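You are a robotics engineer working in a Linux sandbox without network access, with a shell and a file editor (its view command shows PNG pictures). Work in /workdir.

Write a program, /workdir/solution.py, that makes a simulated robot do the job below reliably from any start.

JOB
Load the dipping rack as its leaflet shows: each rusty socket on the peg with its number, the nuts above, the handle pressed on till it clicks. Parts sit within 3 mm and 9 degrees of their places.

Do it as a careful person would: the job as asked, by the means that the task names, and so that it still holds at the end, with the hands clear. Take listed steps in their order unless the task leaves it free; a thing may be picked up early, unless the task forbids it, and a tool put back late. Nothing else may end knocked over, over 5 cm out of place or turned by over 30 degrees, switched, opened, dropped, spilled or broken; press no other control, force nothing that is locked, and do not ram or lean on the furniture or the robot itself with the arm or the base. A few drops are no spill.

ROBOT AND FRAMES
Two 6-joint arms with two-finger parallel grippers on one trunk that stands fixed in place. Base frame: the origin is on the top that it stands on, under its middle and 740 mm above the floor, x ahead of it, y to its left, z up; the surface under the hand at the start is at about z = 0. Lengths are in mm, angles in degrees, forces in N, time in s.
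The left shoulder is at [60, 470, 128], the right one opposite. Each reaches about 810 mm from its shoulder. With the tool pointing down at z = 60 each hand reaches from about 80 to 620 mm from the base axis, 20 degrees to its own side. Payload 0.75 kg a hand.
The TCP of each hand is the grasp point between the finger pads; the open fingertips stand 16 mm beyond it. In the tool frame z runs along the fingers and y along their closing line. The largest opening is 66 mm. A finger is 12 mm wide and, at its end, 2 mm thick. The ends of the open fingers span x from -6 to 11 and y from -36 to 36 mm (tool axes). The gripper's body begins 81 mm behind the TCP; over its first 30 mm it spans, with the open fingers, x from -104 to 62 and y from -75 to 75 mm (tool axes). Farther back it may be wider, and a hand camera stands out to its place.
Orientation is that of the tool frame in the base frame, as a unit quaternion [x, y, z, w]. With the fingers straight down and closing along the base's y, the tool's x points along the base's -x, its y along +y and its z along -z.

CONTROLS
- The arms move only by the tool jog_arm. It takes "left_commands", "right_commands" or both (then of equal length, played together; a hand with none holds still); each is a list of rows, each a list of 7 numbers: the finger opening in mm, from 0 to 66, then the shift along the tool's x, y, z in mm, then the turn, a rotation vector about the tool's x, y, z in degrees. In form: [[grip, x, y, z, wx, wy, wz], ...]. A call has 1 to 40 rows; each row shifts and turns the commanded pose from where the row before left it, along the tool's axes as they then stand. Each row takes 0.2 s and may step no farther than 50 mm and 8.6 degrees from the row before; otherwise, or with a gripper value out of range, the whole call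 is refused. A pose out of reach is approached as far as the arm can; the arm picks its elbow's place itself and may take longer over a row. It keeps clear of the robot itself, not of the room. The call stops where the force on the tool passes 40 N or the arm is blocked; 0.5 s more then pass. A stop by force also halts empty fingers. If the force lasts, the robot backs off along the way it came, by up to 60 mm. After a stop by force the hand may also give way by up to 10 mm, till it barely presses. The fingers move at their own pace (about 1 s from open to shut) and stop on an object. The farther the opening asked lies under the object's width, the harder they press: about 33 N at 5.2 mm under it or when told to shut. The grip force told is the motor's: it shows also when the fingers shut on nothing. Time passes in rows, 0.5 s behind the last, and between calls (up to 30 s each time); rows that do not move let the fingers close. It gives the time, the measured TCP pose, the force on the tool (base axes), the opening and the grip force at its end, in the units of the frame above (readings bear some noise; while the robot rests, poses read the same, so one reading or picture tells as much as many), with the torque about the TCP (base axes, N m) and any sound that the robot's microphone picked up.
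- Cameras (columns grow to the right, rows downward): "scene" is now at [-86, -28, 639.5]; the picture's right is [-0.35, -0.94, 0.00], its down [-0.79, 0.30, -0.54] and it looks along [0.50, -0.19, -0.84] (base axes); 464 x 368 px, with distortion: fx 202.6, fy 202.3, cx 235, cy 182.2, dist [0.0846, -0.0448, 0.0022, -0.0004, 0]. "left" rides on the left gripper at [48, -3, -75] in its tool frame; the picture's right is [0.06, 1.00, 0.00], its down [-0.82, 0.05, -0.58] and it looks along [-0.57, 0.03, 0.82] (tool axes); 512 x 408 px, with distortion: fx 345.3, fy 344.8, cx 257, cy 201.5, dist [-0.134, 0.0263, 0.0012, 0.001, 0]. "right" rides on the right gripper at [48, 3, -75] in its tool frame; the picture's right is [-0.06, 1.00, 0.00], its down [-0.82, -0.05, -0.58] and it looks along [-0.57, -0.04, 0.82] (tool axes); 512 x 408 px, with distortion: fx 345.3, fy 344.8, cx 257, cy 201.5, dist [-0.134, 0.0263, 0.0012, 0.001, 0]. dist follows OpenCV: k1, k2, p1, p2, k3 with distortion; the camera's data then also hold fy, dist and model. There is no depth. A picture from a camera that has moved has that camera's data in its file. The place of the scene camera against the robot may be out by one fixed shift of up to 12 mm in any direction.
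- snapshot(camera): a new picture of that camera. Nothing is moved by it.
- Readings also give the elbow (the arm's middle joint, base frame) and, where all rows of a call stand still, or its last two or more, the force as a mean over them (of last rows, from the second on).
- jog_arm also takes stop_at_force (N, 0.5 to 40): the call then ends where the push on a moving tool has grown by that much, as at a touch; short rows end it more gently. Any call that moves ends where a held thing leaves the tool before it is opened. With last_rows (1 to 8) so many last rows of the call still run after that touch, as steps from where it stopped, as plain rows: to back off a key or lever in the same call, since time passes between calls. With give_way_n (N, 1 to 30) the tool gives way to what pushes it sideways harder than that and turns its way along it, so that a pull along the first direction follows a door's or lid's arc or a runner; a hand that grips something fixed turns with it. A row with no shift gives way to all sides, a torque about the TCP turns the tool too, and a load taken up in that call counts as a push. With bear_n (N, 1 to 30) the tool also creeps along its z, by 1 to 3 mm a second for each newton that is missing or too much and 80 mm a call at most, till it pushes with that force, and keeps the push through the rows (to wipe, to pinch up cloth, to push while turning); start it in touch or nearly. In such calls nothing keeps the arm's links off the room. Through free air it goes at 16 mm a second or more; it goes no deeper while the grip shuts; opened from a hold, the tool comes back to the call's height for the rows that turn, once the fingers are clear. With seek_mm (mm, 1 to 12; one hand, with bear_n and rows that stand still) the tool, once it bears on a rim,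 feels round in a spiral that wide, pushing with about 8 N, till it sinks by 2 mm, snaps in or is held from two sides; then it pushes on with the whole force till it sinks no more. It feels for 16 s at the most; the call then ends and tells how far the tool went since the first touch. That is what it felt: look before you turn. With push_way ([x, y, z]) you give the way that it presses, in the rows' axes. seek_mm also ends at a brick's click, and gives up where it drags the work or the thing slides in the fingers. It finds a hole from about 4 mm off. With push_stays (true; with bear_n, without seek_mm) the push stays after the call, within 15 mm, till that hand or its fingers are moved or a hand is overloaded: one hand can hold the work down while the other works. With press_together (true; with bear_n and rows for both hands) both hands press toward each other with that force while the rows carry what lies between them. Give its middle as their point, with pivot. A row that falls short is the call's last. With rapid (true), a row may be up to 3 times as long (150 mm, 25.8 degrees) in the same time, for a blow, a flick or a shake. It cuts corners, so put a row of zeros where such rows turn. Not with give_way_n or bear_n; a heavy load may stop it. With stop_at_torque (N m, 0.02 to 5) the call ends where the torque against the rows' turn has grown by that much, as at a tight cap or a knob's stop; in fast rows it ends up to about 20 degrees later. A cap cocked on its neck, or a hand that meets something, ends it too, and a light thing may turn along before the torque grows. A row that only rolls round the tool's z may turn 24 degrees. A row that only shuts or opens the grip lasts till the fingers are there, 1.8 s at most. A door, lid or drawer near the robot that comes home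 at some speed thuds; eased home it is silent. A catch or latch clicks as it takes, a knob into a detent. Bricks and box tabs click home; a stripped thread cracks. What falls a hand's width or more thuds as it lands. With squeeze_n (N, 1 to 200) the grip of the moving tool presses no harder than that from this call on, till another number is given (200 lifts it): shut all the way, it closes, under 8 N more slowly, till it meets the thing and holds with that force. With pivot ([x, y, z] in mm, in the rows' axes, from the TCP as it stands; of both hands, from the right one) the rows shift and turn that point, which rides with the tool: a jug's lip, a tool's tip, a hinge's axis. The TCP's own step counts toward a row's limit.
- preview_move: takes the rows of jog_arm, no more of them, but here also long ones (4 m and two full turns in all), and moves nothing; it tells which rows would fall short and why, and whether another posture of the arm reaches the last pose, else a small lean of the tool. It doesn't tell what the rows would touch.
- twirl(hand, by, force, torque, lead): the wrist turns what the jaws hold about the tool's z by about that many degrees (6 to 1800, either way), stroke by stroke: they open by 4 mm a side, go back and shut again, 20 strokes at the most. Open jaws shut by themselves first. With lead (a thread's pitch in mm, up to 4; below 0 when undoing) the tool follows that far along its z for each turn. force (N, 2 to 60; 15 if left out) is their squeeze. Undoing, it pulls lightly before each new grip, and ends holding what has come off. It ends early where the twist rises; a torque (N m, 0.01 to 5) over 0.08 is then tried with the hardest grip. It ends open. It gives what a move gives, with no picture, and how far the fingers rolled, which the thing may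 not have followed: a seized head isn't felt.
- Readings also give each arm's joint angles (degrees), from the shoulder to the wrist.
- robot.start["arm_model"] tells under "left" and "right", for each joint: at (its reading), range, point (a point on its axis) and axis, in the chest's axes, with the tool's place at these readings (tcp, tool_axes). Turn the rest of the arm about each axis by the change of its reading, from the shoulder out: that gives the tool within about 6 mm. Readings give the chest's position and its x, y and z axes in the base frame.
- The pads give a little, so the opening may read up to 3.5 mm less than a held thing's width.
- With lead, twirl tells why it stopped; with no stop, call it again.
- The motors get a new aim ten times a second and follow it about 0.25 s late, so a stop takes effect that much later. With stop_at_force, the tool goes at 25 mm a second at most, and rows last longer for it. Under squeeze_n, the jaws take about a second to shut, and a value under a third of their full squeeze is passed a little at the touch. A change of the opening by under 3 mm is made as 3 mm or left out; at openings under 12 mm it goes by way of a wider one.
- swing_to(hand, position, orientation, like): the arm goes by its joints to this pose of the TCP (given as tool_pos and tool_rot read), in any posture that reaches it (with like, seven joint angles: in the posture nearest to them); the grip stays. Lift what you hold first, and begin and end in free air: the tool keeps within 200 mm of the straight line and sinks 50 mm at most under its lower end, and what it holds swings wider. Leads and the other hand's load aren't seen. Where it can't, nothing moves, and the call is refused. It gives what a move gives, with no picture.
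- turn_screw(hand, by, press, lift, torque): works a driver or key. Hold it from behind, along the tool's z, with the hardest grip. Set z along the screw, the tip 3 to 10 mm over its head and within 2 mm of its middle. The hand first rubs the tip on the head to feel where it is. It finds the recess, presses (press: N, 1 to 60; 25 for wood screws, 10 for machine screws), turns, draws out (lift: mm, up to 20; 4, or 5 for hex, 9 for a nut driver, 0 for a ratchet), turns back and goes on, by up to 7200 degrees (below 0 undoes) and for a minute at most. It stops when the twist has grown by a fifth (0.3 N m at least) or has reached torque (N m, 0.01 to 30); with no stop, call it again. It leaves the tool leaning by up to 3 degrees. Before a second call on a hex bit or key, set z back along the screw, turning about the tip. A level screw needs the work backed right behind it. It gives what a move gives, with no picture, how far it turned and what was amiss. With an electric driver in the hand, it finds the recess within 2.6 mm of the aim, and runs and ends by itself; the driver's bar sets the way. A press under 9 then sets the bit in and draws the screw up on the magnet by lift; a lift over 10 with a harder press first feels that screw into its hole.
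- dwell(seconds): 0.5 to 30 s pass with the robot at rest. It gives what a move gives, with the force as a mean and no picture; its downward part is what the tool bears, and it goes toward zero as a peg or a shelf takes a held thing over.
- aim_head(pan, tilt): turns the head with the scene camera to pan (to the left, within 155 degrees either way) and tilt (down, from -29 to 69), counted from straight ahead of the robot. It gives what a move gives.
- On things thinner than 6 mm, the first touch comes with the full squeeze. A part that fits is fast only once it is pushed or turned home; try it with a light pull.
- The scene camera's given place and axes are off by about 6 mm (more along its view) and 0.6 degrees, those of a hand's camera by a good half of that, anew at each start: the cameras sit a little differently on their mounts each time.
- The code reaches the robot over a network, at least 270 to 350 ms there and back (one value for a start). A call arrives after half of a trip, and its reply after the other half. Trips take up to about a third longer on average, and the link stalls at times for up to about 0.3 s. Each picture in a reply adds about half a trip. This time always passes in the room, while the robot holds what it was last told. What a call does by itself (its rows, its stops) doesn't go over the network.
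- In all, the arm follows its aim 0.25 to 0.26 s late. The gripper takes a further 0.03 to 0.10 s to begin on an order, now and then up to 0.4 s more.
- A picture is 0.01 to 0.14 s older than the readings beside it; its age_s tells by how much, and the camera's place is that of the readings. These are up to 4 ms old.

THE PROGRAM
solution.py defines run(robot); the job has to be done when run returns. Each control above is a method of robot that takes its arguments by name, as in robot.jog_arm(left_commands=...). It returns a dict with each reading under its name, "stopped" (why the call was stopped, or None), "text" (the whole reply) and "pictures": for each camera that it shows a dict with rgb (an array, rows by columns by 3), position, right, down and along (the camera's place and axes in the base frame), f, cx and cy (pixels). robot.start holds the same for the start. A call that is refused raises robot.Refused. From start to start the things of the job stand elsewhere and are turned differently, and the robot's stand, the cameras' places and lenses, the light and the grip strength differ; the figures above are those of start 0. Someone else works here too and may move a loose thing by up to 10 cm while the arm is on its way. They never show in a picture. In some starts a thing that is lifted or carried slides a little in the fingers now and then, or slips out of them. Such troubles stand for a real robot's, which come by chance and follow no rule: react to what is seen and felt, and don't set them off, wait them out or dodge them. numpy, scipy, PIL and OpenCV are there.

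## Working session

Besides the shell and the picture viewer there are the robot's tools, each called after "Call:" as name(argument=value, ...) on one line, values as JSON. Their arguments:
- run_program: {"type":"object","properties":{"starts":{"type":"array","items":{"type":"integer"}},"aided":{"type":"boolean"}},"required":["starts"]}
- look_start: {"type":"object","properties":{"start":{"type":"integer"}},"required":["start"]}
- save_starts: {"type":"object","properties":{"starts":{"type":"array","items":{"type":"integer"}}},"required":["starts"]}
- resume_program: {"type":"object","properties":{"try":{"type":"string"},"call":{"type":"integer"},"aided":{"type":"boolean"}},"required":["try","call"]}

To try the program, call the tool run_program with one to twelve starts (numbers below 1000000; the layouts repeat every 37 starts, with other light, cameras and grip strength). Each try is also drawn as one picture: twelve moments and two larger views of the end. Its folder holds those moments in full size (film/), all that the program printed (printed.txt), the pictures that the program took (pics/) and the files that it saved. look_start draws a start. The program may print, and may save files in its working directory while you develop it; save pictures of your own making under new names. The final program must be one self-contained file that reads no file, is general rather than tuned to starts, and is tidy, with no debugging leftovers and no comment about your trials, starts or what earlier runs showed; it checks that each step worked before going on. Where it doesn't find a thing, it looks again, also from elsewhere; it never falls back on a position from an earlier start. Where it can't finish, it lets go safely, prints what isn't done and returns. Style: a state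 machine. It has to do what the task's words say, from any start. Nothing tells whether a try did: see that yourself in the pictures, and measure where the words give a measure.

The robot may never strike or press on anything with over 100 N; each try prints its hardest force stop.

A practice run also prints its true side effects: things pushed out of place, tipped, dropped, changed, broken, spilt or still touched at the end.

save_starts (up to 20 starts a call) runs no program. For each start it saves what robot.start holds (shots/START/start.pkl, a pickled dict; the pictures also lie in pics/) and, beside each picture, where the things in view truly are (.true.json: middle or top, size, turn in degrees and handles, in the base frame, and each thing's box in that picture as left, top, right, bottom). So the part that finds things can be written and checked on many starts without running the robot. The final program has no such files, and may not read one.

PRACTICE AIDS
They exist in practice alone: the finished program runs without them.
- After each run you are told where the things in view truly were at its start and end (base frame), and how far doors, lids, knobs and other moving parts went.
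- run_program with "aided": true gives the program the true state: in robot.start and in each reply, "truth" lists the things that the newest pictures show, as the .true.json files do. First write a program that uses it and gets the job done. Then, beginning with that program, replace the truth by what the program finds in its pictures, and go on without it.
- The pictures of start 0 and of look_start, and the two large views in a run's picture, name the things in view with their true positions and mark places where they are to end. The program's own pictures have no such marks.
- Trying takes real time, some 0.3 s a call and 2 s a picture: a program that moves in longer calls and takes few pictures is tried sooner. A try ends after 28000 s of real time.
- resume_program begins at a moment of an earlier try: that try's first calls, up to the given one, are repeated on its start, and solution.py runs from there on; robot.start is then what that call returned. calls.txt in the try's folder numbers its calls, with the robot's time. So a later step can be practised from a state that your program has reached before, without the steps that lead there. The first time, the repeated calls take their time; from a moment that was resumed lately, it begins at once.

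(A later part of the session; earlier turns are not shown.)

```bash
cd /workdir; cat src/f_spot.py src/g_rack.py src/h_bench.py
```

```text
# ---------------------------------------------------------------- finding parts in a picture

TONES = {"table": (0, 0, 0), "shade": (0.02, -0.02, -0.6), "white": (-0.13, 0.22, 0.15),
         "rust": (0.26, -0.01, -1.1), "grey": (-0.15, 0.26, -0.6), "black": (-0.09, 0.18, -1.35),
         "orange": (0.52, -0.55, -0.4), "blue": (-0.59, 0.75, -0.6)}
BLOBS = {"rust": ("rust",), "grey": ("grey", "black"), "black": ("grey", "black"),
         "orange": ("orange",), "blue": ("blue",)}
ON_TABLE = (8, 8, 1, 0.2, 0.2, 15)
SIGHT = 420.0
RESTING_MATCH, HELD_MATCH = 0.68, 0.62
PAD = np.array([3.0, 0.0, 11.0])


def tones(view):
    """Redness, blueness and brightness of each pixel, as logarithms."""
    return np.log(cv2.GaussianBlur(view.rgb, (0, 0), 1) + 8) @ np.float32([[1, 0, 0], [-1, -1, 1], [0, 1, 0]])


def colour_names(view, tint):
    """The name of each pixel's colour, judged against the table's tint."""
    values = tones(view)
    table = (norm(values[..., :2] - tint) < 0.08) & (view.hidden == 0)
    values -= np.float32([*tint, np.median(values[table, 2]) if table.sum() > 500 else np.log(150)])
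    distances = [norm((values - np.float32(tone)) * np.float32([1, 1, 0.3])) for tone in TONES.values()]
    return np.where(view.hidden == 0, np.array(list(TONES))[np.argmin(distances, 0)], "hidden")


def resting_turns(kind):
    """The ways in which a part can lie on the table."""
    upright = [rz(yaw) for yaw in np.arange(0, kind.period or 1, 10)]
    if kind is DECK:
        return upright
    lying = rx(HANDLE_LEAN if kind is HANDLE else 90)
    return upright + [rz(yaw) @ lying for yaw in range(0, 360 if kind.number or kind is HANDLE else 180, 10)]


def rested(kind, R, middle):
    """Pose of a part that rests on the table, turned by R, under its middle."""
    return np.r_[(middle - R @ kind.middle)[:2], -(kind.points @ R[2]).min()], R


def hull_of(pixels):
    return cv2.convexHull(pixels.astype(np.float32))


def hull_centre(hull):
    moments = cv2.moments(hull)
    return np.array([moments["m10"], moments["m01"]]) / max(moments["m00"], 1e-6)


def overlap(view, kind, R, blob):
    """How well the part, turned by R and put where the blob is, covers it; and that pose."""
    height = kind.middle @ R[2] - (kind.points @ R[2]).min()
    middle = target = view.on_plane(hull_centre(blob), height)[0]
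    for _ in range(2):
        pose = rested(kind, R, middle)
        hull = hull_of(view.project(apply(pose, kind.points)))
        middle = middle + target - view.on_plane(hull_centre(hull), height)[0]
    shared = cv2.intersectConvexConvex(hull, blob)[0]
    return shared / (cv2.contourArea(hull) + cv2.contourArea(blob) - shared), pose


def fit_resting(view, kind, pose, reaches=(4, 3, 2, 2)):
    """Fits a part that rests on the table to the edges round a first guess."""
    stand = (pose[0] * [1, 1, 0], np.eye(3))
    within = compose(invert(stand), pose)
    fit = fit_edges([view], lambda eye: kind.edges(apply(invert(within), eye)).moved(within),
                    GREY, stand, ON_TABLE, reaches)
    return Fit(compose(fit.pose, within), fit.match, fit.seen)


def spot_deck(view, blob):
    top = match_holes(view, view.on_plane(hull_centre(blob), DECK_TOP)[0], 40)
    if top is None:
        return []
    return [(DECK, fit_resting(view, DECK, (top[0] * [1, 1, 0], rz(heading(top[1]))), (6, 4, 3, 2, 2)))]


def spot_small(view, colour, blob):
    guesses = []
    for kind in (k for k in KINDS if k.colour == colour):
        turns = resting_turns(kind)
        if overlap(view, kind, turns[0], blob)[0] < 0.25:
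            continue
        covers = [overlap(view, kind, R, blob) for R in turns]
        for upright in (True, False):
            cover, pose = max((c for c in covers if (lean(c[1][1]) < 45) == upright), key=lambda c: c[0])
            guesses.append((cover, kind, pose))
    best = max([cover for cover, _, _ in guesses], default=0)
    fits = []
    for cover, kind, pose in guesses:
        if cover > max(0.62, best - 0.14):
            twists = (0, 15, 30, 45) if kind.number and lean(pose[1]) < 45 else (0,)
            fits += [(kind, fit_resting(view, kind, (pose[0], pose[1] @ rz(twist)))) for twist in twists]
    return fits


def stands_free(names, blob):
    """Whether a blob is wholly in view and has table round much of it."""
    inside = cv2.fillConvexPoly(np.zeros(names.shape, np.uint8), blob.astype(np.int32), 1)
    border = cv2.dilate(inside, np.ones((5, 5))) > 0
    around = names[(cv2.dilate(inside, np.ones((15, 15))) > 0) & ~border]
    return "hidden" not in names[border] and np.isin(around, ("table", "shade")).mean() > 0.3


def spot(view, names):
    """The parts that a picture shows resting on the table, as pairs of kind and fit."""
    found = []
    for colour, members in BLOBS.items():
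        mask = cv2.morphologyEx(np.isin(names, members).astype(np.uint8), cv2.MORPH_OPEN, np.ones((3, 3)))
        mask = cv2.morphologyEx(mask, cv2.MORPH_CLOSE, np.ones((5, 5)))
        for outline in cv2.findContours(mask, cv2.RETR_EXTERNAL, cv2.CHAIN_APPROX_SIMPLE)[0]:
            blob = hull_of(outline[:, 0])
            if cv2.contourArea(blob) < 120:
                continue
            if colour != "blue" and not stands_free(names, blob):
                continue
            place = view.on_plane(hull_centre(blob), 10)[0]
            distance = (place - view.pose[0]) @ view.pose[1][:, 2]
            if not 30 < distance < SIGHT:
                continue
            fits = spot_deck(view, blob) if colour == "blue" else spot_small(view, colour, blob)
            found += [(kind, fit) for kind, fit in fits if fit.seen > (0.45 if kind is DECK else 0.8)]
    found.sort(key=lambda item: -item[1].match)
    kept = []
    for kind, fit in found:
        middle = apply(fit.pose, kind.middle)
        if fit.match > RESTING_MATCH and all(norm((middle - apply(f.pose, k.middle))[:2]) > 17 for k, f in kept):
            kept.append((kind, fit))
    return kept


def turned_like(kind, pose, former):
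    """Of the poses that look alike, the one that is turned most nearly like the former."""
    twist = heading(pose[1].T @ former[1])
    return pose[0], pose[1] @ rz(twist - (wrap(twist, kind.period) if kind.period else 0))


def table_tint(view, centre):
    """Redness and blueness of the table round the base."""
    pixels = view.project(centre * [1, 1, 0] + polar(BASE_RADIUS + 25, np.arange(0, 360, 3.0)))
    return np.median(sample(tones(view), pixels)[view.shows(pixels), :2], 0)


def by_label(view, kind, pose):
    """A socket's pose turned to its square drive, which has a flat under each of its two labels."""
    if not kind.number:
        return pose
    facing = bearing(apply(invert(pose), view.pose[0]))
    angles = facing + np.arange(-66, 67, 2.0)
    wall = np.stack([polar(kind.width / 2, angles, z) for z in np.linspace(0.25, 0.75, 14) * kind.height])
    blue = sample(view.rgb, view.project(apply(pose, wall)))[..., 2]
    white = (blue > 1.7 * np.median(blue) + 30).mean(0)
    corners = np.array([30.0, 90.0, 150.0])
    marks = [white[abs(wrap(angles - corner, 180)) < 24].sum() for corner in corners]
    label = corners[np.argmax(marks if max(marks) > 0.7 else abs(wrap(corners - facing, 180)))]
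    return pose[0], pose[1] @ rz(label - 90)


def fit_held(view, kind, hold):
    """Fits a part between the fingers; hold is its last known pose in the tool's frame."""
    pads = (np.array([PAD[0], 0, PAD[2]]), np.eye(3))

    def fit_from(guess, spread, reaches):
        within = compose(invert(pads), guess)
        fit = fit_edges([view], lambda eye: kind.edges(apply(invert(within), eye)).moved(within),
                        GREY, compose(view.tool, pads), spread, reaches)
        return Fit(compose(invert(view.tool), compose(fit.pose, within)), fit.match, fit.seen)

    if kind is not DECK:
        view.uncover()
    best = fit_from(hold, (2, 2, 1.5, 1, 2, 4), (8, 5, 3, 2, 2))
    if best.match < HELD_MATCH + 0.1:
        guesses = [compose((pads[0] + [across, 0, along], ry(pivot)), compose(invert(pads), hold))
                   for pivot in range(-48, 49, 12) for along in (-5, 0, 5, 10) for across in (-4, 0, 4)]
        rough = sorted((fit_from(g, (3, 2, 3, 1, 8, 6), (10, 5)) for g in guesses), key=lambda f: -f.match)
        fits = [fit_from(f.pose, (3, 2, 3, 1, 8, 6), (8, 5, 3, 2, 2)) for f in rough[:6]]
        best = max([best, *(fit for fit in fits if fit.match > best.match + 0.05)], key=lambda f: f.match)
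    return best


# ---------------------------------------------------------------- the rack

POST_HEX, POST_TOP = 82.0, 95.0
BASE = prism(2 * BASE_RADIUS, -BASE_TOP, 0)
POST = [prism(14, 0, POST_HEX, 12), prism(8, POST_HEX, POST_TOP, 12)]
CALIBRATION_SPREAD = np.array([3, 3, 3, 0.3, 0.3, 0.3, 1, 0.5, 0.7, 3, 3, 3])


def find_base(picture):
    """The place of the brightest disc of the base's size that a scene picture shows in the work area."""
    view = View(picture, told_pose(picture))
    grid = np.stack(np.meshgrid(np.arange(0, 580, 3.0), np.arange(-480, 250, 3.0), BASE_TOP), -1)[:, :, 0]
    radius = 3 * norm(np.mgrid[-35:36, -35:36].T)
    disc, around = radius < BASE_RADIUS - 2, (radius > BASE_RADIUS) & (radius < BASE_RADIUS + 25)
    contrast = cv2.filter2D(sample(view.rgb, view.project(grid))[..., 2], -1, disc / disc.sum() - around / around.sum())
    inner = np.s_[35:-35, 35:-35]
    return grid[inner].reshape(-1, 3)[contrast[inner].argmax()]


def cut_off(pieces, z):
    """What stands higher than z of some pieces."""
    return [np.c_[points[:, :2], np.maximum(points[:, 2], z)] for points in pieces if points[:, 2].max() > z + 1]


class Rack:
    """Where the rack stands and what is on it, and the calibration of both arms against its base.

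    The rack's frame lies in the middle of the base's top. Once the deck is on, it turns with the deck.
    """

    def __init__(self, arms, centre):
        self.arms = arms
        self.pose = (centre, np.eye(3))
        self.sightings = []
        self.rings = np.zeros((6, 6))
        self.load = []
        self.twist = 0.0

    def numbers(self):
        """The socket number at each peg."""
        return [list(RINGS)[j] for j in linear_sum_assignment(self.rings, maximize=True)[1]]

    def loaded_pieces(self):
        return [piece for part in self.load for piece in part.pieces()]

    def pieces(self):
        return [apply(self.pose, piece) for piece in [BASE, *POST, *self.loaded_pieces()]]

    def sight(self, arm, view):
        """Adds a picture of the empty base to the calibration; tells whether it showed the base."""
        pose = match_holes(view, self.pose[0], 45)
        if pose is None:
            return False
        pose = (pose[0], pose[1] @ rz(-60 * round((heading(pose[1]) - heading(self.pose[1])) / 60)))
        fit = fit_edges([view], lambda eye: base_edges(), GREY, pose, [30] * 3 + [10] * 3, (4, 3, 2))
        if fit.match < 0.5 or fit.seen < 0.45:
            return False
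        self.rings += ring_strengths(view, fit.pose)
        edges = base_edges(self.numbers())
        fit = fit_edges([view], lambda eye: edges, GREY, fit.pose, [30] * 3 + [10] * 3, (2, 2))
        self.sightings.append((arm, view.q, compose(invert(view.pose), fit.pose)))
        self.calibrate()
        return True

    def calibrate(self):
        """Fits the base's pose and the arms' errors to all sightings; returns the share that disagree."""
        def misses(x):
            values = dict(zip(self.arms, x[4:].reshape(2, 12)))
            poses = [compose(arm.camera(q, values[arm]), seen) for arm, q, seen in self.sightings]
            return np.array([np.r_[(p - x[:3]) / 0.3, np.degrees(cv2.Rodrigues(R @ rz(-x[3]))[0][:, 0]) / 0.1]
                             for p, R in poses])

        x = np.r_[self.pose[0], heading(self.pose[1]), np.ravel([arm.calibration for arm in self.arms])]
        weights = np.ones((len(self.sightings), 1))
        for _ in range(3):
            x = minimise(lambda v: np.r_[(misses(v) * weights).ravel(), (v[2] - BASE_TOP) / 0.2,
                                         (v[4:].reshape(2, 12) / CALIBRATION_SPREAD).ravel()], x, 1)
            weights = (1 + (misses(x) ** 2).sum(1, keepdims=True) / 20) ** -0.5
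        self.pose = (x[:3], rz(x[3]))
        for arm, values in zip(self.arms, x[4:].reshape(2, 12)):
            arm.calibration = values
        return (weights < 0.4).mean()

    def plate(self):
        """The topmost plate: its height in the rack's frame, and its edges."""
        if all(part.kind is not DECK for part in self.load):
            return 0.0, base_edges(self.numbers())
        z = TUBE.height + DECK_TOP
        return z, Edges.join([circle(hole + UP * z, 3.05, 2, 12) for hole in HOLES]
                             + [circle(UP * z, DECK_RADIUS, 2, 120)])

    def measure(self, view, guess, z, edges, spread=(6, 6, 1, 0.2, 0.2, 4)):
        """Fits the rack to the edges of its plate at height z, where nothing hides them."""
        level = (np.r_[guess[0][:2], BASE_TOP], rz(heading(guess[1])))
        view = copy(view)
        view.hide([apply(level, points) for points in cut_off(POST + self.loaded_pieces(), z)], 7)
        return fit_edges([view], lambda eye: edges, GREY, level, spread, (9, 6, 4, 2, 2))

    def follow(self, view):
        """Updates the rack's pose from a picture of its topmost plate; tells whether it was found."""
        z, edges = self.plate()
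        fit = self.measure(view, self.pose, z, edges)
        top = None if fit.match > 0.6 and fit.seen > 0.12 else match_holes(view, self.pose[0] + UP * z, 110)
        if top:
            yaws = sorted(heading(top[1]) + 60 * np.arange(6), key=lambda yaw: abs(wrap(yaw - heading(self.pose[1]))))
            fits = [self.measure(view, (top[0], rz(yaw)), z, edges) for yaw in yaws[:1 if z else 6]]
            fit = max(fits, key=lambda f: f.match)
        if fit.match < 0.6 or fit.seen < 0.12:
            return False
        self.pose = fit.pose
        return True

    def gauge_twist(self, view):
        """Measures how far the deck is turned against the base, whose holes a slanting view shows."""
        holes = Edges.join([circle(hole, 3.05, 1, 12) for hole in HOLES])
        fits = [self.measure(view, (self.pose[0], self.pose[1] @ rz(yaw)), 0, holes, (0.3, 0.3, 0.3, 0.1, 0.1, 4))
                for yaw in (-4, 0, 4)]
        fit = max(fits, key=lambda f: f.match)
        if fit.match < 0.55 or fit.seen < 0.08:
            return False
        self.twist = wrap(heading(self.pose[1]) - heading(fit.pose[1]))
        return True

    def shows_seated(self, view, part):
        """Whether a picture shows a part at its pose in the rack's frame."""
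        pose = compose(self.pose, part.pose)
        above = cut_off(POST, part.pose[0][2] + part.kind.height)
        nearer = [p for q in self.load for p in q.pieces() if q.pose[0][2] >= part.pose[0][2]
                  and norm(apply(self.pose, q.middle()) - view.pose[0]) < norm(pose[0] - view.pose[0])
                  and norm(q.pose[0] - part.pose[0]) > 20]
        view = copy(view)
        view.hide([apply(self.pose, points) for points in above + nearer])
        fit = fit_edges([view], part.kind.edges, GREY, pose, (1, 1, 2, 2, 2, 6), (5, 4, 3, 2, 2))
        shift, R = compose(invert(pose), fit.pose)
        return fit.match > 0.55 and abs(shift[2]) < 3.5 and lean(R) < 8


# ---------------------------------------------------------------- what stands on the table

CELL = 10.0
CELLS = np.stack(np.meshgrid(np.arange(-100, 800, CELL), np.arange(-800, 700, CELL), 0.0, indexing="ij"), -1)[:, :, 0]
OWN_PILLARS = [(0, 0, 25, 700), (60, 470, 60, 300), (60, -470, 60, 300)]
HEAP_SLOPE = 1.7


def block(xs, ys, zs):
    axes = [np.linspace(low, high, int((high - low) / 25) + 2) for low, high in (xs, ys, zs)]
    return np.stack(np.meshgrid(*axes), -1).reshape(-1, 3)


HAND_BODY = np.concatenate([block((-30, 30), (-75, 75), (-111, -81)), block((30, 65), (-22, 22), (-110, -64)),
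                            block((-104, -30), (-30, 30), (-135, -99)), block((-40, 40), (-40, 40), (-230, -111))])


@lru_cache(maxsize=None)
def hand_points(gap):
    """Points over the fingers at this opening, and over the gripper's body, in the tool's frame."""
    fingers = [(2.5 + u * min(5 + 0.37 * s, 30), side * (gap / 2 + v * min(2 + 0.38 * s, 30)), FINGERTIP - s)
               for s in range(0, 97, 6) for u in np.linspace(-1, 1, 5) for v in (0, 1) for side in (1, -1)]
    return np.r_[fingers, HAND_BODY]


def pillar(points):
    """The upright cylinder round some points: x, y, radius and top. Wide plates count as lower than they are."""
    centre = (points.min(0) + points.max(0))[:2] / 2
    radius = norm(points[:, :2] - centre).max()
    return *centre, radius, points[:, 2].max() - (8 if radius > 60 else 0)


class Bench:
    """The loose parts, the rack with what is on it, and a map of where the table is bare."""

    def __init__(self, rack):
        self.rack = rack
        self.parts = []
        self.bare = np.zeros(CELLS.shape[:2], bool)
        self.covered = np.zeros(CELLS.shape[:2], bool)
        self.heaps = np.zeros(CELLS.shape[:2])

    def note(self, view, tint):
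        """Takes in a hand camera's picture; returns the loose parts that it shows."""
        view.hide(self.rack.pieces(), 9)
        names = colour_names(view, tint)
        shown = [self.enter(view, kind, fit) for kind, fit in spot(view, names)]
        pixels = view.project(CELLS)
        depth = (CELLS - view.pose[0]) @ view.pose[1][:, 2]
        seen = view.shows(pixels) & (depth > 30) & (depth < SIGHT)
        plain = np.isin(names, ("table", "shade")).astype(np.float32)
        self.parts = [part for part in self.parts if part in shown or not self.is_gone(part, view, plain)]
        table = sample(plain, pixels) > 0.5
        self.bare |= seen & table
        self.covered |= seen & ~table
        for x, y, radius, _ in self.pillars():
            self.bare |= norm(CELLS[..., :2] - (x, y)) < radius + CELL
        inward = CELL * cv2.distanceTransform((~self.bare).astype(np.uint8), cv2.DIST_L2, 3)
        self.heaps = np.where(self.covered, HEAP_SLOPE * (inward - 2 * CELL), 0)
        return shown

    def confirm(self, part, view, tint):
        """Measures a part anew in a picture, even if it is partly hidden; tells whether it is still there."""
        before = part.middle()
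        if part not in self.note(view, tint):
            fit = fit_resting(view, part.kind, part.pose, (8, 5, 3, 2, 2))
            if fit.match < RESTING_MATCH or fit.seen < 0.5 or part not in self.parts:
                return False
            part.pose = fit.pose
        return norm(part.middle() - before) < 8

    @staticmethod
    def is_gone(part, view, plain):
        """Whether a picture shows bare table where the part was."""
        points = apply(part.pose, 0.7 * part.kind.points + 0.3 * part.kind.middle)
        depth = (points - view.pose[0]) @ view.pose[1][:, 2]
        return 30 < depth.min() and depth.max() < SIGHT and sample(plain, view.project(points)).mean() > 0.8

    def enter(self, view, kind, fit):
        new = Part(kind, fit.pose)
        new.distance = norm(new.middle() - view.pose[0])
        for part in self.parts:
            if norm((part.middle() - new.middle())[:2]) < 17:
                if new.distance < max(part.distance, 230):
                    part.pose = turned_like(kind, new.pose, part.pose)
                    part.kind, part.distance = kind, new.distance
                return part
        self.parts.append(new)
        return new

    def pillars(self, without=None):
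        pieces = self.rack.pieces() + [p for part in self.parts if part is not without for p in part.pieces()]
        return np.array([pillar(points) for points in pieces])

    def obstacles(self, without=None):
        """A function that tells how far some points stay from each obstacle."""
        pillars, heaps = np.r_[self.pillars(without), OWN_PILLARS], self.heaps

        def room(points):
            near = pillars[norm(pillars[:, :2] - points[:, :2].mean(0)) < pillars[:, 2] + 220]
            apart = np.maximum(norm(points[:, None, :2] - near[:, :2]) - near[:, 2], points[:, 2:] - near[:, 3])
            cell = np.clip(np.round((points - CELLS[0, 0])[:, :2] / CELL).astype(int), 0, np.subtract(heaps.shape, 1))
            under = heaps[cell[:, 0], cell[:, 1]]
            return np.r_[apart.min(0), np.where(under > 0, (points[:, 2] - under) / 2, np.inf).min()]

        return room

    def free_spots(self, radius, without=None):
        """Places on the table with nothing within the radius."""
        free = cv2.distanceTransform(self.bare.astype(np.uint8), cv2.DIST_L2, 3) * CELL > radius
        spots = CELLS[::2, ::2][free[::2, ::2]]
        pillars = self.pillars(without)
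        return spots[(norm(spots[:, None, :2] - pillars[:, :2]) - pillars[:, 2]).min(1) > radius]
```

```bash
cd /workdir; cat src/i_plan.py
```

```text
# ---------------------------------------------------------------- planning

LIFT = 50.0
PLAY = 16.0
SEAT_PLAY = 6.0
SWEET_RADIUS = 420.0


@dataclass
class Slot:
    """A part's place on the rack, with the heights above it where it meets its close fit and where it is free."""
    kind: Kind
    pose: tuple
    rim: float
    free: float


def leaflet(numbers):
    """The places in the leaflet's order, in the rack's frame."""
    def on_peg(angle, z):
        return polar(PEG_CIRCLE, angle, z), rz(angle)

    def on_post(kind, z, yaw=0):
        return Slot(kind, (UP * z, rz(yaw)), (POST_TOP if kind is HANDLE else POST_HEX) - z, POST_TOP - z)

    peg_of = dict(zip(numbers, PEG_ANGLES))
    deck = TUBE.height
    return [on_post(TUBE, 0),
            *(Slot(kind, on_peg(peg_of[kind.number], 0), 10, 10) for kind in SOCKETS),
            on_post(DECK, deck),
            *(Slot(NUT, on_peg(angle, deck + DECK_TOP), 16, 16) for angle in PEG_ANGLES),
            on_post(COLLAR, deck + DECK.height),
            on_post(HANDLE, POST_HEX, peg_of[12])]


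@dataclass
class Grasp:
    """An arm's grip: the part's pose in the tool's frame, its width there and the lean to put it down with."""
    arm: Arm
    hold: tuple
    width: float
    lean: float = 0.0

    def tool(self, pose):
        return compose(pose, invert(self.hold))

    def gap(self, play):
        return round(min(self.width + play, OPEN))


def facing(R):
    """The way the hand's camera faces."""
    return bearing(R[:, 1]) - 90


def tilt(R):
    return 180 - lean(R)


def backed_off(pose):
    """Where the hand waits, and looks, before it takes hold."""
    return pose[0] - 30 * pose[1][:, 2] + (LIFT - 30) * UP, pose[1]


class Planner:
    """Chooses grips and places for the table as it stands now."""

    def __init__(self, bench, part):
        self.bench, self.part, self.kind = bench, part, part.kind
        self.room = bench.obstacles(part)

    def cost(self, arm, pose, gap, above):
        """How awkward a tool pose is, with the poses above it that lead there; infinite where it can't be had."""
        margin = min(arm.margin(p) for p in (pose, *above))
        if margin < 0 or apply(pose, HAND_BODY)[:, 2].min() < 10:
            return np.inf
        room = self.room(apply(pose, hand_points(gap)))
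        if room.min() < 2:
            return np.inf
        return (np.maximum(14 - room, 0) ** 2).sum() / 15 + max(18 - margin, 0) ** 2 / 25

    def grips(self, pose):
        """Ways to close on the part: the point between the pads, the camera's yaw and the width."""
        kind, (_, R) = self.kind, pose
        if 45 < lean(R) < 135:
            across = R[:, 0] if kind is HANDLE else np.cross(R[:, 2], UP)
            width, height = HANDLE_BAR if kind is HANDLE else (kind.width, kind.height / 2)
            return [(apply(pose, UP * height), bearing(across) + side, width) for side in (-90, 90)]
        yaws = {NUT: range(30, 360, 60), HANDLE: (0, 180)}.get(kind, range(0, 360, 15))
        height = kind.grip_height if lean(R) < 45 else kind.height / 2
        return [(apply(pose, UP * height), bearing(R[:, 0]) + yaw, kind.width) for yaw in yaws]

    def grasps(self, arm, pose, pitches):
        """The grasps that the arm can make, as pairs of cost and grasp, the best first."""
        found = []
        outward = bearing(pose[0] - arm.shoulder)
        for point, yaw, width in self.grips(pose):
            for pitch in pitches:
                R = hand_turn(yaw, pitch)
                tool = (point - R @ PAD, R)
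                tool = raised(tool, max(0, 2 - apply(tool, hand_points(30))[:20, 2].min()))
                grasp = Grasp(arm, compose(invert(tool), pose), width)
                cost = self.cost(arm, tool, grasp.gap(PLAY), (raised(tool, LIFT), backed_off(tool)))
                found.append((cost + abs(pitch) / 4 + (wrap(yaw - outward) / 60) ** 2, grasp))
        return sorted((item for item in found if item[0] < np.inf), key=lambda item: item[0])

    def seat(self, grasp, slot):
        """The best of the slot's equal poses for this grasp, in the rack's frame, after its cost."""
        rack, options = self.bench.rack, []
        for twist in range(0, 360, 90 if self.kind.number else self.kind.period or 20):
            seat = (slot.pose[0], slot.pose[1] @ rz(twist - (rack.twist if self.kind is HANDLE else 0)))
            tool = grasp.tool(compose(rack.pose, seat))
            inward = rack.pose[0] - (tool[0] if norm(seat[0][:2]) > 1 else grasp.arm.shoulder)
            cost = self.cost(grasp.arm, tool, grasp.gap(SEAT_PLAY), [raised(tool, slot.free + 30)])
            options.append((cost + (wrap(facing(tool[1]) - bearing(inward)) / 35) ** 2, seat))
        return min(options, key=lambda option: option[0])

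    def play(self, grasp, tool):
        """The widest opening beyond the part's width that leaves as much room outside the fingers as inside."""
        for play in range(round(PLAY), round(SEAT_PLAY), -2):
            fingers = apply(tool, hand_points(grasp.gap(play)))
            if self.room(fingers[fingers[:, 2] > fingers[:, 2].min() + 3]).min() > play / 2:
                return play
        return SEAT_PLAY

    def direct(self, arm, pose, slot):
        """The best grasp with which the arm can take the part straight to its slot, if any."""
        best = (np.inf, None)
        for cost, grasp in self.grasps(arm, pose, (0, 12, -12)) if lean(pose[1]) < 45 else []:
            if cost < best[0]:
                best = min(best, (cost + self.seat(grasp, slot)[0], grasp), key=lambda item: item[0])
        return best[1] if best[0] < 45 else None

    def rests(self, grasp, near, goal):
        """Poses in which the held part can be put down with the grasp's lean, handy for the goal arm first."""
        axis = grasp.hold[1][:, 2]
        inner = np.degrees(np.arctan2(axis[0], -axis[2]))
        pitch = min((wrap(side * grasp.lean - inner) for side in (1, -1)), key=abs)
        if grasp.lean == 0 and abs(pitch) > 45:
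            pitch -= np.sign(pitch) * min(abs(pitch) - 45, 9)
        if abs(pitch) > 58:
            return
        spots = self.bench.free_spots(norm(self.kind.points[:, :2]).max() + 28, self.part)
        reach = norm((spots - grasp.arm.shoulder)[:, :2])
        order = abs(norm((spots - goal.shoulder)[:, :2]) - SWEET_RADIUS) + norm((spots - near)[:, :2]) / 3
        order += 2 * np.maximum(reach - 540, 0)
        for place in spots[np.argsort(order)][:60]:
            options = []
            for yaw in range(0, 360, 15):
                pose = rested(self.kind, hand_turn(yaw, pitch) @ grasp.hold[1], place)
                tool = grasp.tool(pose)
                cost = self.cost(grasp.arm, tool, grasp.gap(PLAY), (raised(tool, LIFT), backed_off(tool)))
                options.append((cost + (wrap(yaw - bearing(place - grasp.arm.shoulder)) / 90) ** 2, pose))
            yield from (pose for cost, pose in sorted(options, key=lambda option: option[0]) if cost < 20)

    def righting(self, arm, pose, goal):
        """A grasp that turns a part a quarter of the way round towards standing, if any."""
        for cost, grasp in self.grasps(arm, pose, (-40, 42)):
            grasp.lean = 0 if lean(pose[1]) < 135 else 90
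            if cost < 30 and next(self.rests(grasp, pose[0], goal), None) is not None:
                return grasp
        return None

    def handy_rest(self, grasp, near, goal, slot):
        """A resting pose from which the goal arm can go on with the part, if any."""
        for pose in islice(self.rests(grasp, near, goal), 60):
            if self.direct(goal, pose, slot) if grasp.lean < 45 else self.righting(goal, pose, goal):
                return pose
        return None

    def relay(self, arms, pose, goal, slot):
        """A grasp that brings the part, standing or lying as it is, to where the goal arm can go on."""
        options = [item for arm in arms for item in self.grasps(arm, pose, (0, 12, -12, 24, -24, 36, -36))]
        for _, grasp in sorted(options, key=lambda item: item[0])[:20]:
            grasp.lean = lean(pose[1]) if lean(pose[1]) > 45 else 0
            if self.handy_rest(grasp, pose[0], goal, slot) is not None:
                return grasp
        return None


def route(arm, goal, body, room):
    """Joint vectors that take the hand and its load up, over to the goal and down, as low as is safe."""
    def lifted(pose, height, forward):
        up = max(0, height - apply(pose, body)[:, 2].min())
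        position = pose[0] + [np.clip(260 - pose[0][0], 0, forward), 0, up]
        outward = polar(10, bearing(position - arm.shoulder))
        poses = ((position + n * outward, pose[1]) for n in sorted(range(-25, 15), key=abs))
        return next((arm.joints(pose) for pose in poses if arm.margin(pose) >= 0), None)

    def clearance(a, b):
        swept = (apply(arm.tool(q), body) for q in [a, *arm.between(a, b, 15)])
        return min(min(room(points).min(), points[:, 2].min()) for points in swept)

    start, best = arm.tool(), (-np.inf, None)
    for height, forward in product((55, 80, 110, 140, 180, 230), (0, 70, 160)):
        corners = [arm.q, lifted(start, height, 0), lifted(start, height, forward),
                   lifted(goal, height, forward), lifted(goal, height, 0), arm.joints(goal)]
        if any(q is None for q in corners):
            continue
        legs = [clearance(a, b) for a, b in zip(corners, corners[1:])]
        clear = min(legs.pop(2), 4 * min(legs) + 12)
        best = max(best, (clear, corners), key=lambda item: item[0])
        if clear > 22:
            break
    if best[0] < 3:
        raise Trouble(f"the {arm.side} arm has no clear way")
    corners = best[1]
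    return [q for a, b in zip(corners, corners[1:]) if abs(b - a).max() > 0.01 for q in (b, b)][:-1]
```

```bash
cd /workdir; cat src/j_job.py
```

```text
# ---------------------------------------------------------------- the job

CALIBRATION_LOOKS = {
    "right": [(50, -15, 0, 260), (0, 0, 8, 300), (-50, -15, -8, 240), (-95, -5, 0, 300), (20, -10, -10, 250),
              (80, 5, 10, 330), (130, -15, -8, 240), (200, -15, 0, 250), (100, -10, 0, 240)],
    "left": [(-65, 5, 0, 290), (-100, 10, 8, 300), (-130, 10, 10, 330), (-65, 20, -8, 380), (-30, 10, -10, 330),
             (-65, -5, 0, 330)]}
HEAD_AIMS = [(-20, 57), (-35, 50), (-5, 50), (-20, 65)]
NUDGES = np.concatenate([polar(radius, np.arange(0, 360, 30.0)) for radius in (0, 0.6, 1.2, 1.8, 2.4)])
MOST_MISSES = 7
HARDEST_PRESS = 33.0
NUT_PLAY = 0.8
MOST_SETBACKS = 10


class Job:
    """The state machine: each state is a method that does one step, checks it and returns the next state."""

    def __init__(self, robot):
        self.robot = robot
        self.arms = self.right, self.left = Arm(robot, "right"), Arm(robot, "left")
        self.rack = self.bench = self.slots = None
        self.part = self.grasp = self.seat = self.purpose = None
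        self.holding = False
        self.misses = []
        self.out = set(self.arms)
        self.setbacks = self.alignments = 0

    def run(self):
        state = self.locate
        while state:
            try:
                state = state()
            except (Trouble, self.robot.Refused) as trouble:
                self.count_setback(trouble)
                state = self.recover
            if state and self.setbacks >= MOST_SETBACKS:
                state = self.give_up

    def count_setback(self, reason):
        print("Setback:", reason)
        self.setbacks += 1

    @property
    def slot(self):
        return self.slots[len(self.rack.load)]

    # ---- moves and looks that several states share

    def body(self, arm):
        """Points over the hand and what it holds, in the tool's frame."""
        points = hand_points(round(arm.gap))
        if self.holding and self.grasp.arm is arm:
            points = np.r_[points, apply(self.grasp.hold, self.part.kind.points[::3])]
        return points

    def move(self, arm, goal):
        arm.through(route(arm, goal, self.body(arm), self.bench.obstacles()), 45)

    def park(self, arm):
        if arm in self.out:
            self.move(arm, (np.array([300, 380 * arm.sign, 220]), hand_turn(-20 * arm.sign)))
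            self.out.remove(arm)

    def travel(self, arm, goal):
        self.park(self.left if arm is self.right else self.right)
        self.out.add(arm)
        self.move(arm, goal)

    def look_at(self, target, arms, distance, pitch, yaw=None):
        """Has the first of the arms that can do so take a picture of a place; returns the arm and the view."""
        room = self.bench.obstacles()
        for arm in arms:
            wish = bearing(target - arm.shoulder) if yaw is None else yaw
            ways = [(t, p) for t in range(-180, 180, 30) for p in (0, 10, -10, 20)]
            for twist, tip in sorted(ways, key=lambda way: abs(way[0]) + 4 * abs(way[1])):
                pose = arm.aimed(target, hand_turn(wish + twist, pitch + tip), distance)
                if arm.margin(pose) > 3 and room(apply(pose, hand_points(OPEN))).min() > 20:
                    self.travel(arm, pose)
                    return arm, arm.look()
        return None, None

    def scan(self, places):
        """Looks down on one place after another, pausing after each."""
        for place in places:
            nearer = min(self.arms, key=lambda arm: norm(place - arm.shoulder))
            arm, view = self.look_at(place, [nearer], 290, -28, 0)
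            if view:
                yield self.bench.note(view, arm.tint)

    def rack_views(self):
        """Slanting views of the rack from one side after another; each has updated its pose."""
        for yaw in heading(self.rack.pose[1]) + np.array([30, 90, -30, 150]):
            view = self.look_at(self.rack.pose[0] + UP * 25, [self.right], 320 if self.holding else 260, 20, yaw)[1]
            if view and self.holding:
                view.hide(Part(self.part.kind, compose(view.tool, self.grasp.hold)).pieces())
            if view and self.rack.follow(view):
                yield view

    def loose(self, kind):
        return [part for part in self.bench.parts if part.kind is kind]

    def check_hold(self):
        """Measures how the part lies in the grip; returns the picture, with the hand and the part masked."""
        arm, kind = self.grasp.arm, self.part.kind
        if arm.gap < self.grasp.width - 5:
            raise Trouble(f"the {kind.name} is not in the grip")
        view = arm.look()
        fit = fit_held(view, kind, self.grasp.hold)
        if fit.match < HELD_MATCH:
            raise Trouble(f"the {kind.name} does not show clearly in the grip")
        self.grasp.hold = turned_like(kind, fit.pose, self.grasp.hold)
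        self.part.pose = compose(view.tool, self.grasp.hold)
        view.hide_fingers(arm.gap)
        view.hide(self.part.pieces())
        return view

    def tool_over_seat(self, height):
        return self.grasp.tool(raised(compose(self.rack.pose, self.seat), height))

    def take(self, play):
        """Goes down from just above the part and closes the fingers on it."""
        part, grasp, arm = self.part, self.grasp, self.grasp.arm
        tool = grasp.tool(part.pose)
        back = backed_off(tool)[0] - tool[0]
        arm.fingers(grasp.gap(play))
        arm.line((tool[0] + 0.6 * back, tool[1]))
        if arm.creep((tool[0] + 0.12 * back, tool[1]), 10, back / norm(back)) and arm.creep(tool, 4, back / norm(back)):
            arm.centre(tool, 1.3)
        if norm(arm.miss(tool)[:3]) > 4:
            raise Trouble(f"the hand did not get down to the {part.kind.name}")
        arm.fingers(0)
        if not -4 < arm.gap - grasp.width < 2:
            raise Trouble(f"the fingers did not close on the {part.kind.name}")
        hold = compose(invert(arm.tool()), part.pose)
        grasp.hold = (hold[0] - [0, apply(hold, part.kind.middle)[1], 0], hold[1])

    def push_home(self, lowest):
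        """Presses down harder and harder, till the handle clicks or the hand is at its lowest height."""
        arm = self.right
        with suppress(Stopped):
            for _ in range(25):
                if not arm.clicked and arm.force[2] < HARDEST_PRESS and arm.tool()[0][2] > lowest:
                    arm.push(-2 * UP)

    def rise(self, arm):
        """Lifts the hand and its load straight up, till they are clear of the rack or of the table."""
        points = apply(arm.tool(), self.body(arm))
        over_rack = norm((arm.tool()[0] - self.rack.pose[0])[:2]) < BASE_RADIUS
        short = (BASE_TOP + POST_TOP + 12 if over_rack else LIFT) - points[:, 2].min()
        if short > 3:
            arm.line(raised(arm.tool(), short))

    def let_go(self, play, away):
        arm = self.grasp.arm
        arm.fingers(self.grasp.gap(play))
        self.holding = False
        arm.line(away)
        arm.fingers(OPEN)

    # ---- states

    def locate(self):
        """Finds the base in the scene picture."""
        picture = self.robot.start["pictures"]["scene"]
        if self.setbacks:
            for arm in self.arms:
                self.park(arm)
            pan, tilt = HEAD_AIMS[self.setbacks % len(HEAD_AIMS)]
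            self.robot.aim_head(pan=pan, tilt=tilt)
            picture = self.robot.snapshot(camera="scene")["pictures"]["scene"]
        self.rack = Rack(self.arms, find_base(picture))
        self.bench = Bench(self.rack)
        return self.calibrate

    def calibrate(self):
        """Shows the base to each hand camera from many sides."""
        for arm in self.arms:
            arm.calibration = np.zeros(12)
        for arm in self.arms:
            tints = []
            for yaw, pitch, roll, distance in CALIBRATION_LOOKS[arm.side]:
                poses = (arm.aimed(self.rack.pose[0], hand_turn(yaw, pitch + more / 8, roll), distance + more)
                         for more in range(0, 100, 15))
                pose = next((pose for pose in poses if arm.margin(pose) > 0), None)
                if pose:
                    self.travel(arm, pose)
                    view = arm.look()
                    if self.rack.sight(arm, view):
                        view.pose = arm.camera(view.q, arm.calibration)
                        tints.append(table_tint(view, self.rack.pose[0]))
            if len(tints) < len(CALIBRATION_LOOKS[arm.side]) * 0.6:
                raise Trouble(f"the {arm.side} camera did not see the base often enough")
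            arm.tint = np.median(tints, 0)
        if self.rack.calibrate() > 0.15:
            raise Trouble("the pictures of the base do not agree")
        self.slots = leaflet(self.rack.numbers())
        return self.survey

    def survey(self):
        """Looks over the whole table."""
        list(self.scan(sweep(0)))
        return self.choose

    def choose(self):
        """Takes up the next place on the leaflet and picks a part for it."""
        if len(self.rack.load) == len(self.slots):
            return self.press
        parts = self.loose(self.slot.kind)
        if not parts:
            return self.search
        self.part = min(parts, key=lambda part: norm(part.middle() - self.rack.pose[0]))
        return self.inspect

    def search(self):
        """Looks for a missing part, first round where it last was."""
        kind = self.slot.kind
        places = sweep(self.setbacks + 1)
        if self.part and self.part.kind is kind:
            last = self.part.middle() * [1, 1, 0]
            places = [last, *(last + polar(90, np.arange(45, 360, 90.0))), *places]
        needed = sum(slot.kind is kind for slot in self.slots[len(self.rack.load):])
        for _ in self.scan(places):
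            if len(self.loose(kind)) >= needed:
                break
        if not self.loose(kind):
            raise Trouble(f"the {kind.name} is not to be seen")
        return self.choose

    def inspect(self):
        """Takes a close look at the part and at its label."""
        part, kind = self.part, self.part.kind
        distance = 250 if kind is DECK else 200
        yaw = bearing(part.pose[0] - self.right.shoulder) + 60 * wrap(self.setbacks, 3) if self.setbacks else None
        arms = sorted(self.arms, key=lambda arm: norm(part.pose[0] - arm.shoulder) > 600)
        arm, view = self.look_at(part.middle(), arms, distance, 0, yaw)
        if not view or part not in self.bench.note(view, arm.tint) or part.kind is not kind:
            self.bench.parts = [p for p in self.bench.parts if p is not part or p.kind is not kind]
            raise Trouble(f"the {kind.name} is not where it was")
        if lean(part.pose[1]) < 45:
            part.pose = by_label(view, kind, part.pose)
        return self.plan

    def plan(self):
        """Chooses a grasp: for the rack if possible, else for standing the part up or bringing it nearer."""
        planner, pose, slot = Planner(self.bench, self.part), self.part.pose, self.slot
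        self.grasp, self.purpose = planner.direct(self.right, pose, slot), self.carry
        if not self.grasp:
            self.purpose = self.set_down
            if lean(pose[1]) > 45:
                self.grasp = planner.righting(self.right, pose, self.right)
            self.grasp = self.grasp or planner.relay(self.arms, pose, self.right, slot)
        if not self.grasp:
            raise Trouble(f"the {self.part.kind.name} cannot be taken where it is")
        return self.pick

    def pick(self):
        """Looks once more from just above, takes the part and lifts it."""
        part, grasp, arm = self.part, self.grasp, self.grasp.arm
        self.travel(arm, backed_off(grasp.tool(part.pose)))
        if not self.bench.confirm(part, arm.look(), arm.tint):
            raise Trouble(f"the {part.kind.name} is not where it was")
        self.take(PLAY)
        self.bench.parts.remove(part)
        self.holding, self.misses = True, []
        arm.line(raised(arm.tool(), LIFT))
        self.check_hold()
        return self.purpose

    def set_down(self):
        """Puts the held part on a free spot of the table from which the right arm can go on."""
        part, grasp, arm = self.part, self.grasp, self.grasp.arm
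        planner, near, self.seat = Planner(self.bench, part), arm.tool()[0], None
        pose = planner.handy_rest(grasp, near, self.right, self.slot) or next(planner.rests(grasp, near, arm), None)
        if pose is None:
            raise Trouble(f"there is no room to put the {part.kind.name} down")
        self.travel(arm, raised(grasp.tool(pose), LIFT))
        self.check_hold()
        tool = grasp.tool(pose)
        arm.line(raised(tool, 18))
        if arm.creep(raised(tool, 4), 7):
            arm.creep(raised(tool, -2), 2.5)
        if arm.miss(tool)[2] > 4:
            raise Trouble(f"the {part.kind.name} did not get down to the table")
        part.pose, part.distance = rested(part.kind, pose[1], apply(pose, part.kind.middle)), np.inf
        self.bench.parts.append(part)
        self.let_go(PLAY, backed_off(arm.tool()))
        return self.inspect

    def carry(self):
        """Brings the held part over its place, and measures it and the rack there."""
        arm, slot = self.right, self.slot
        for _ in range(4):
            cost, self.seat = Planner(self.bench, self.part).seat(self.grasp, slot)
            if cost == np.inf:
                raise Trouble(f"the {slot.kind.name} lies too far askew in the grip")
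            goal = self.tool_over_seat(slot.free + 13)
            if norm(arm.miss(goal)[:2]) > 8 or norm(arm.miss(goal)[3:]) > 12:
                self.travel(arm, raised(goal, 14))
            arm.line(goal)
            if not self.rack.follow(self.check_hold()) and slot.kind is not DECK:
                return self.find_rack
            if norm(arm.miss(self.tool_over_seat(0))[:2]) < 5:
                return self.insert
        raise Trouble(f"the {slot.kind.name} does not come to rest over its place")

    def find_rack(self):
        """Looks for the rack from farther off."""
        self.count_setback("the rack is not where it was")
        if next(self.rack_views(), None) is None:
            raise Trouble("the rack is not to be seen")
        return self.carry

    def insert(self):
        """Feels the part down on to its seat; where it is held up, lifts it for another try."""
        arm, slot = self.right, self.slot
        arm.clicked = False
        p, R = self.tool_over_seat(0)
        seat = (p + likeliest_nudge(self.misses), R)
        if arm.creep(raised(seat, slot.rim + 3), 5):
            arm.centre(raised(seat, slot.rim + 3), 0.6)
            all(arm.creep(raised(seat, height), step) for height, step in ((slot.rim - 5, 2.5), (4, 6), (-1.5, 2.5)))
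        miss = arm.miss((p, R))[:3]
        if slot.kind is HANDLE and miss[2] < slot.rim - 7:
            self.push_home(p[2] - 2.5)
            return self.release
        if miss[2] < 2.5:
            return self.release
        self.misses.append(miss * [1, 1, 0])
        arm.line(raised(arm.tool(), slot.free + 13 - miss[2]))
        if len(self.misses) >= MOST_MISSES:
            raise Trouble(f"the {slot.kind.name} does not go on")
        return self.carry

    def release(self):
        """Lets go of the part on the rack and rises clear of it."""
        arm, tool = self.right, self.right.tool()
        top = BASE_TOP + max(POST_TOP, self.seat[0][2] + self.part.kind.height)
        self.let_go(Planner(self.bench, self.part).play(self.grasp, tool), raised(tool, top + 12 + FINGERTIP - tool[0][2]))
        return self.verify

    def verify(self):
        """Checks in a picture, or else in some from other sides, that the part sits in its place."""
        rack, placed = self.rack, Part(self.slot.kind, self.seat)
        view = self.right.look()
        rack.load.append(placed)
        try:
            views = chain([view] if rack.follow(view) else [], self.rack_views())
            if not any(rack.shows_seated(view, placed) for view in views):
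                self.seat = None
                raise Trouble(f"the {placed.kind.name} does not sit in its place")
        except Trouble:
            rack.load.pop()
            raise
        self.part, self.seat, self.setbacks = None, None, 0
        return self.align if placed.kind is NUT and self.slot.kind is COLLAR else self.choose

    def align(self):
        """Turns the deck back by its last nut where its play on the post has let it wander."""
        arm, rack = self.right, self.rack
        if not any(rack.gauge_twist(view) for view in self.rack_views()):
            return self.choose
        if abs(rack.twist) < 2 or self.alignments >= 3:
            return self.choose
        self.alignments += 1
        self.seat = rack.load.pop().pose
        self.part = Part(NUT, compose(rack.pose, self.seat))
        planner = Planner(self.bench, self.part)
        self.grasp = planner.direct(arm, self.part.pose, self.slot)
        if self.grasp:
            self.travel(arm, backed_off(self.tool_over_seat(0)))
            self.take(planner.play(self.grasp, self.tool_over_seat(0)))
            rack.pose = (rack.pose[0], rack.pose[1] @ rz(-rack.twist - np.sign(rack.twist) * NUT_PLAY))
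            arm.line(self.tool_over_seat(0))
            arm.centre(self.tool_over_seat(0), 0.6)
        return self.release if self.grasp else self.verify

    def press(self):
        """Where the handle has not clicked in the grip, presses on its bar with shut fingers."""
        arm = self.right
        if arm.clicked:
            return self.finish
        top = compose(self.rack.pose, raised(self.rack.load[-1].pose, HANDLE.height))
        R = hand_turn(facing(arm.tool()[1]))
        tool = (top[0] - R @ [PAD[0], 0, FINGERTIP], R)
        arm.line(raised(tool, 22))
        arm.fingers(0)
        arm.line(raised(tool, 10))
        arm.centre(raised(tool, 7), 0.8)
        arm.creep(tool, 3)
        self.push_home(tool[0][2] - 5)
        arm.line(raised(tool, 22))
        arm.fingers(OPEN)
        if not arm.clicked:
            raise Trouble("the handle did not click")
        return self.finish

    def recover(self):
        """Gets the hands clear after a setback, and takes the job up again."""
        if self.slots is None:
            return self.locate
        lost = self.holding and self.grasp.arm.gap < 8
        if self.holding and not lost:
            self.rise(self.grasp.arm)
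            return self.set_down
        if lost:
            self.holding, self.part.pose = False, compose(self.grasp.arm.tool(), self.grasp.hold)
        for arm in self.out:
            if arm.grip < OPEN:
                arm.fingers(max(arm.grip, arm.gap + SEAT_PLAY))
            self.rise(arm)
            arm.fingers(OPEN)
        return self.verify if self.seat else self.search if lost else self.choose

    def give_up(self):
        """Puts down what is held, draws the hands back and tells what is left."""
        with suppress(Trouble, self.robot.Refused):
            if self.holding and self.recover() == self.set_down:
                self.set_down()
        for arm in self.arms:
            with suppress(Trouble, self.robot.Refused):
                self.park(arm)
        left = [slot.kind.name for slot in self.slots[len(self.rack.load):]] if self.slots else ["all parts"]
        print("Not done:", ", ".join(left) or "the handle's click")

    def finish(self):
        for arm in self.arms:
            self.park(arm)
        print("The rack is loaded.")


def likeliest_nudge(misses):
    """The offset from the measured place that is most likely to fit, given those that did not."""
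    odds = np.exp(-0.5 * (norm(NUDGES) / 0.9) ** 2)
    for miss in misses:
        odds = odds * (1 - 0.85 * np.exp(-0.5 * (norm(NUDGES - miss) / 0.8) ** 2))
    return NUDGES[odds.argmax()]


def sweep(number):
    """Places to look at that cover the table in front of the robot; each number gives other ones."""
    shift = polar(45, 115.0 * number) if number else np.zeros(3)
    rows = np.arange(320.0, -560, -120)
    return [np.array([x, y, 0]) + shift for i, y in enumerate(rows) for x in (170, 420)[::(-1) ** i]]


def run(robot):
    Job(robot).run()
```

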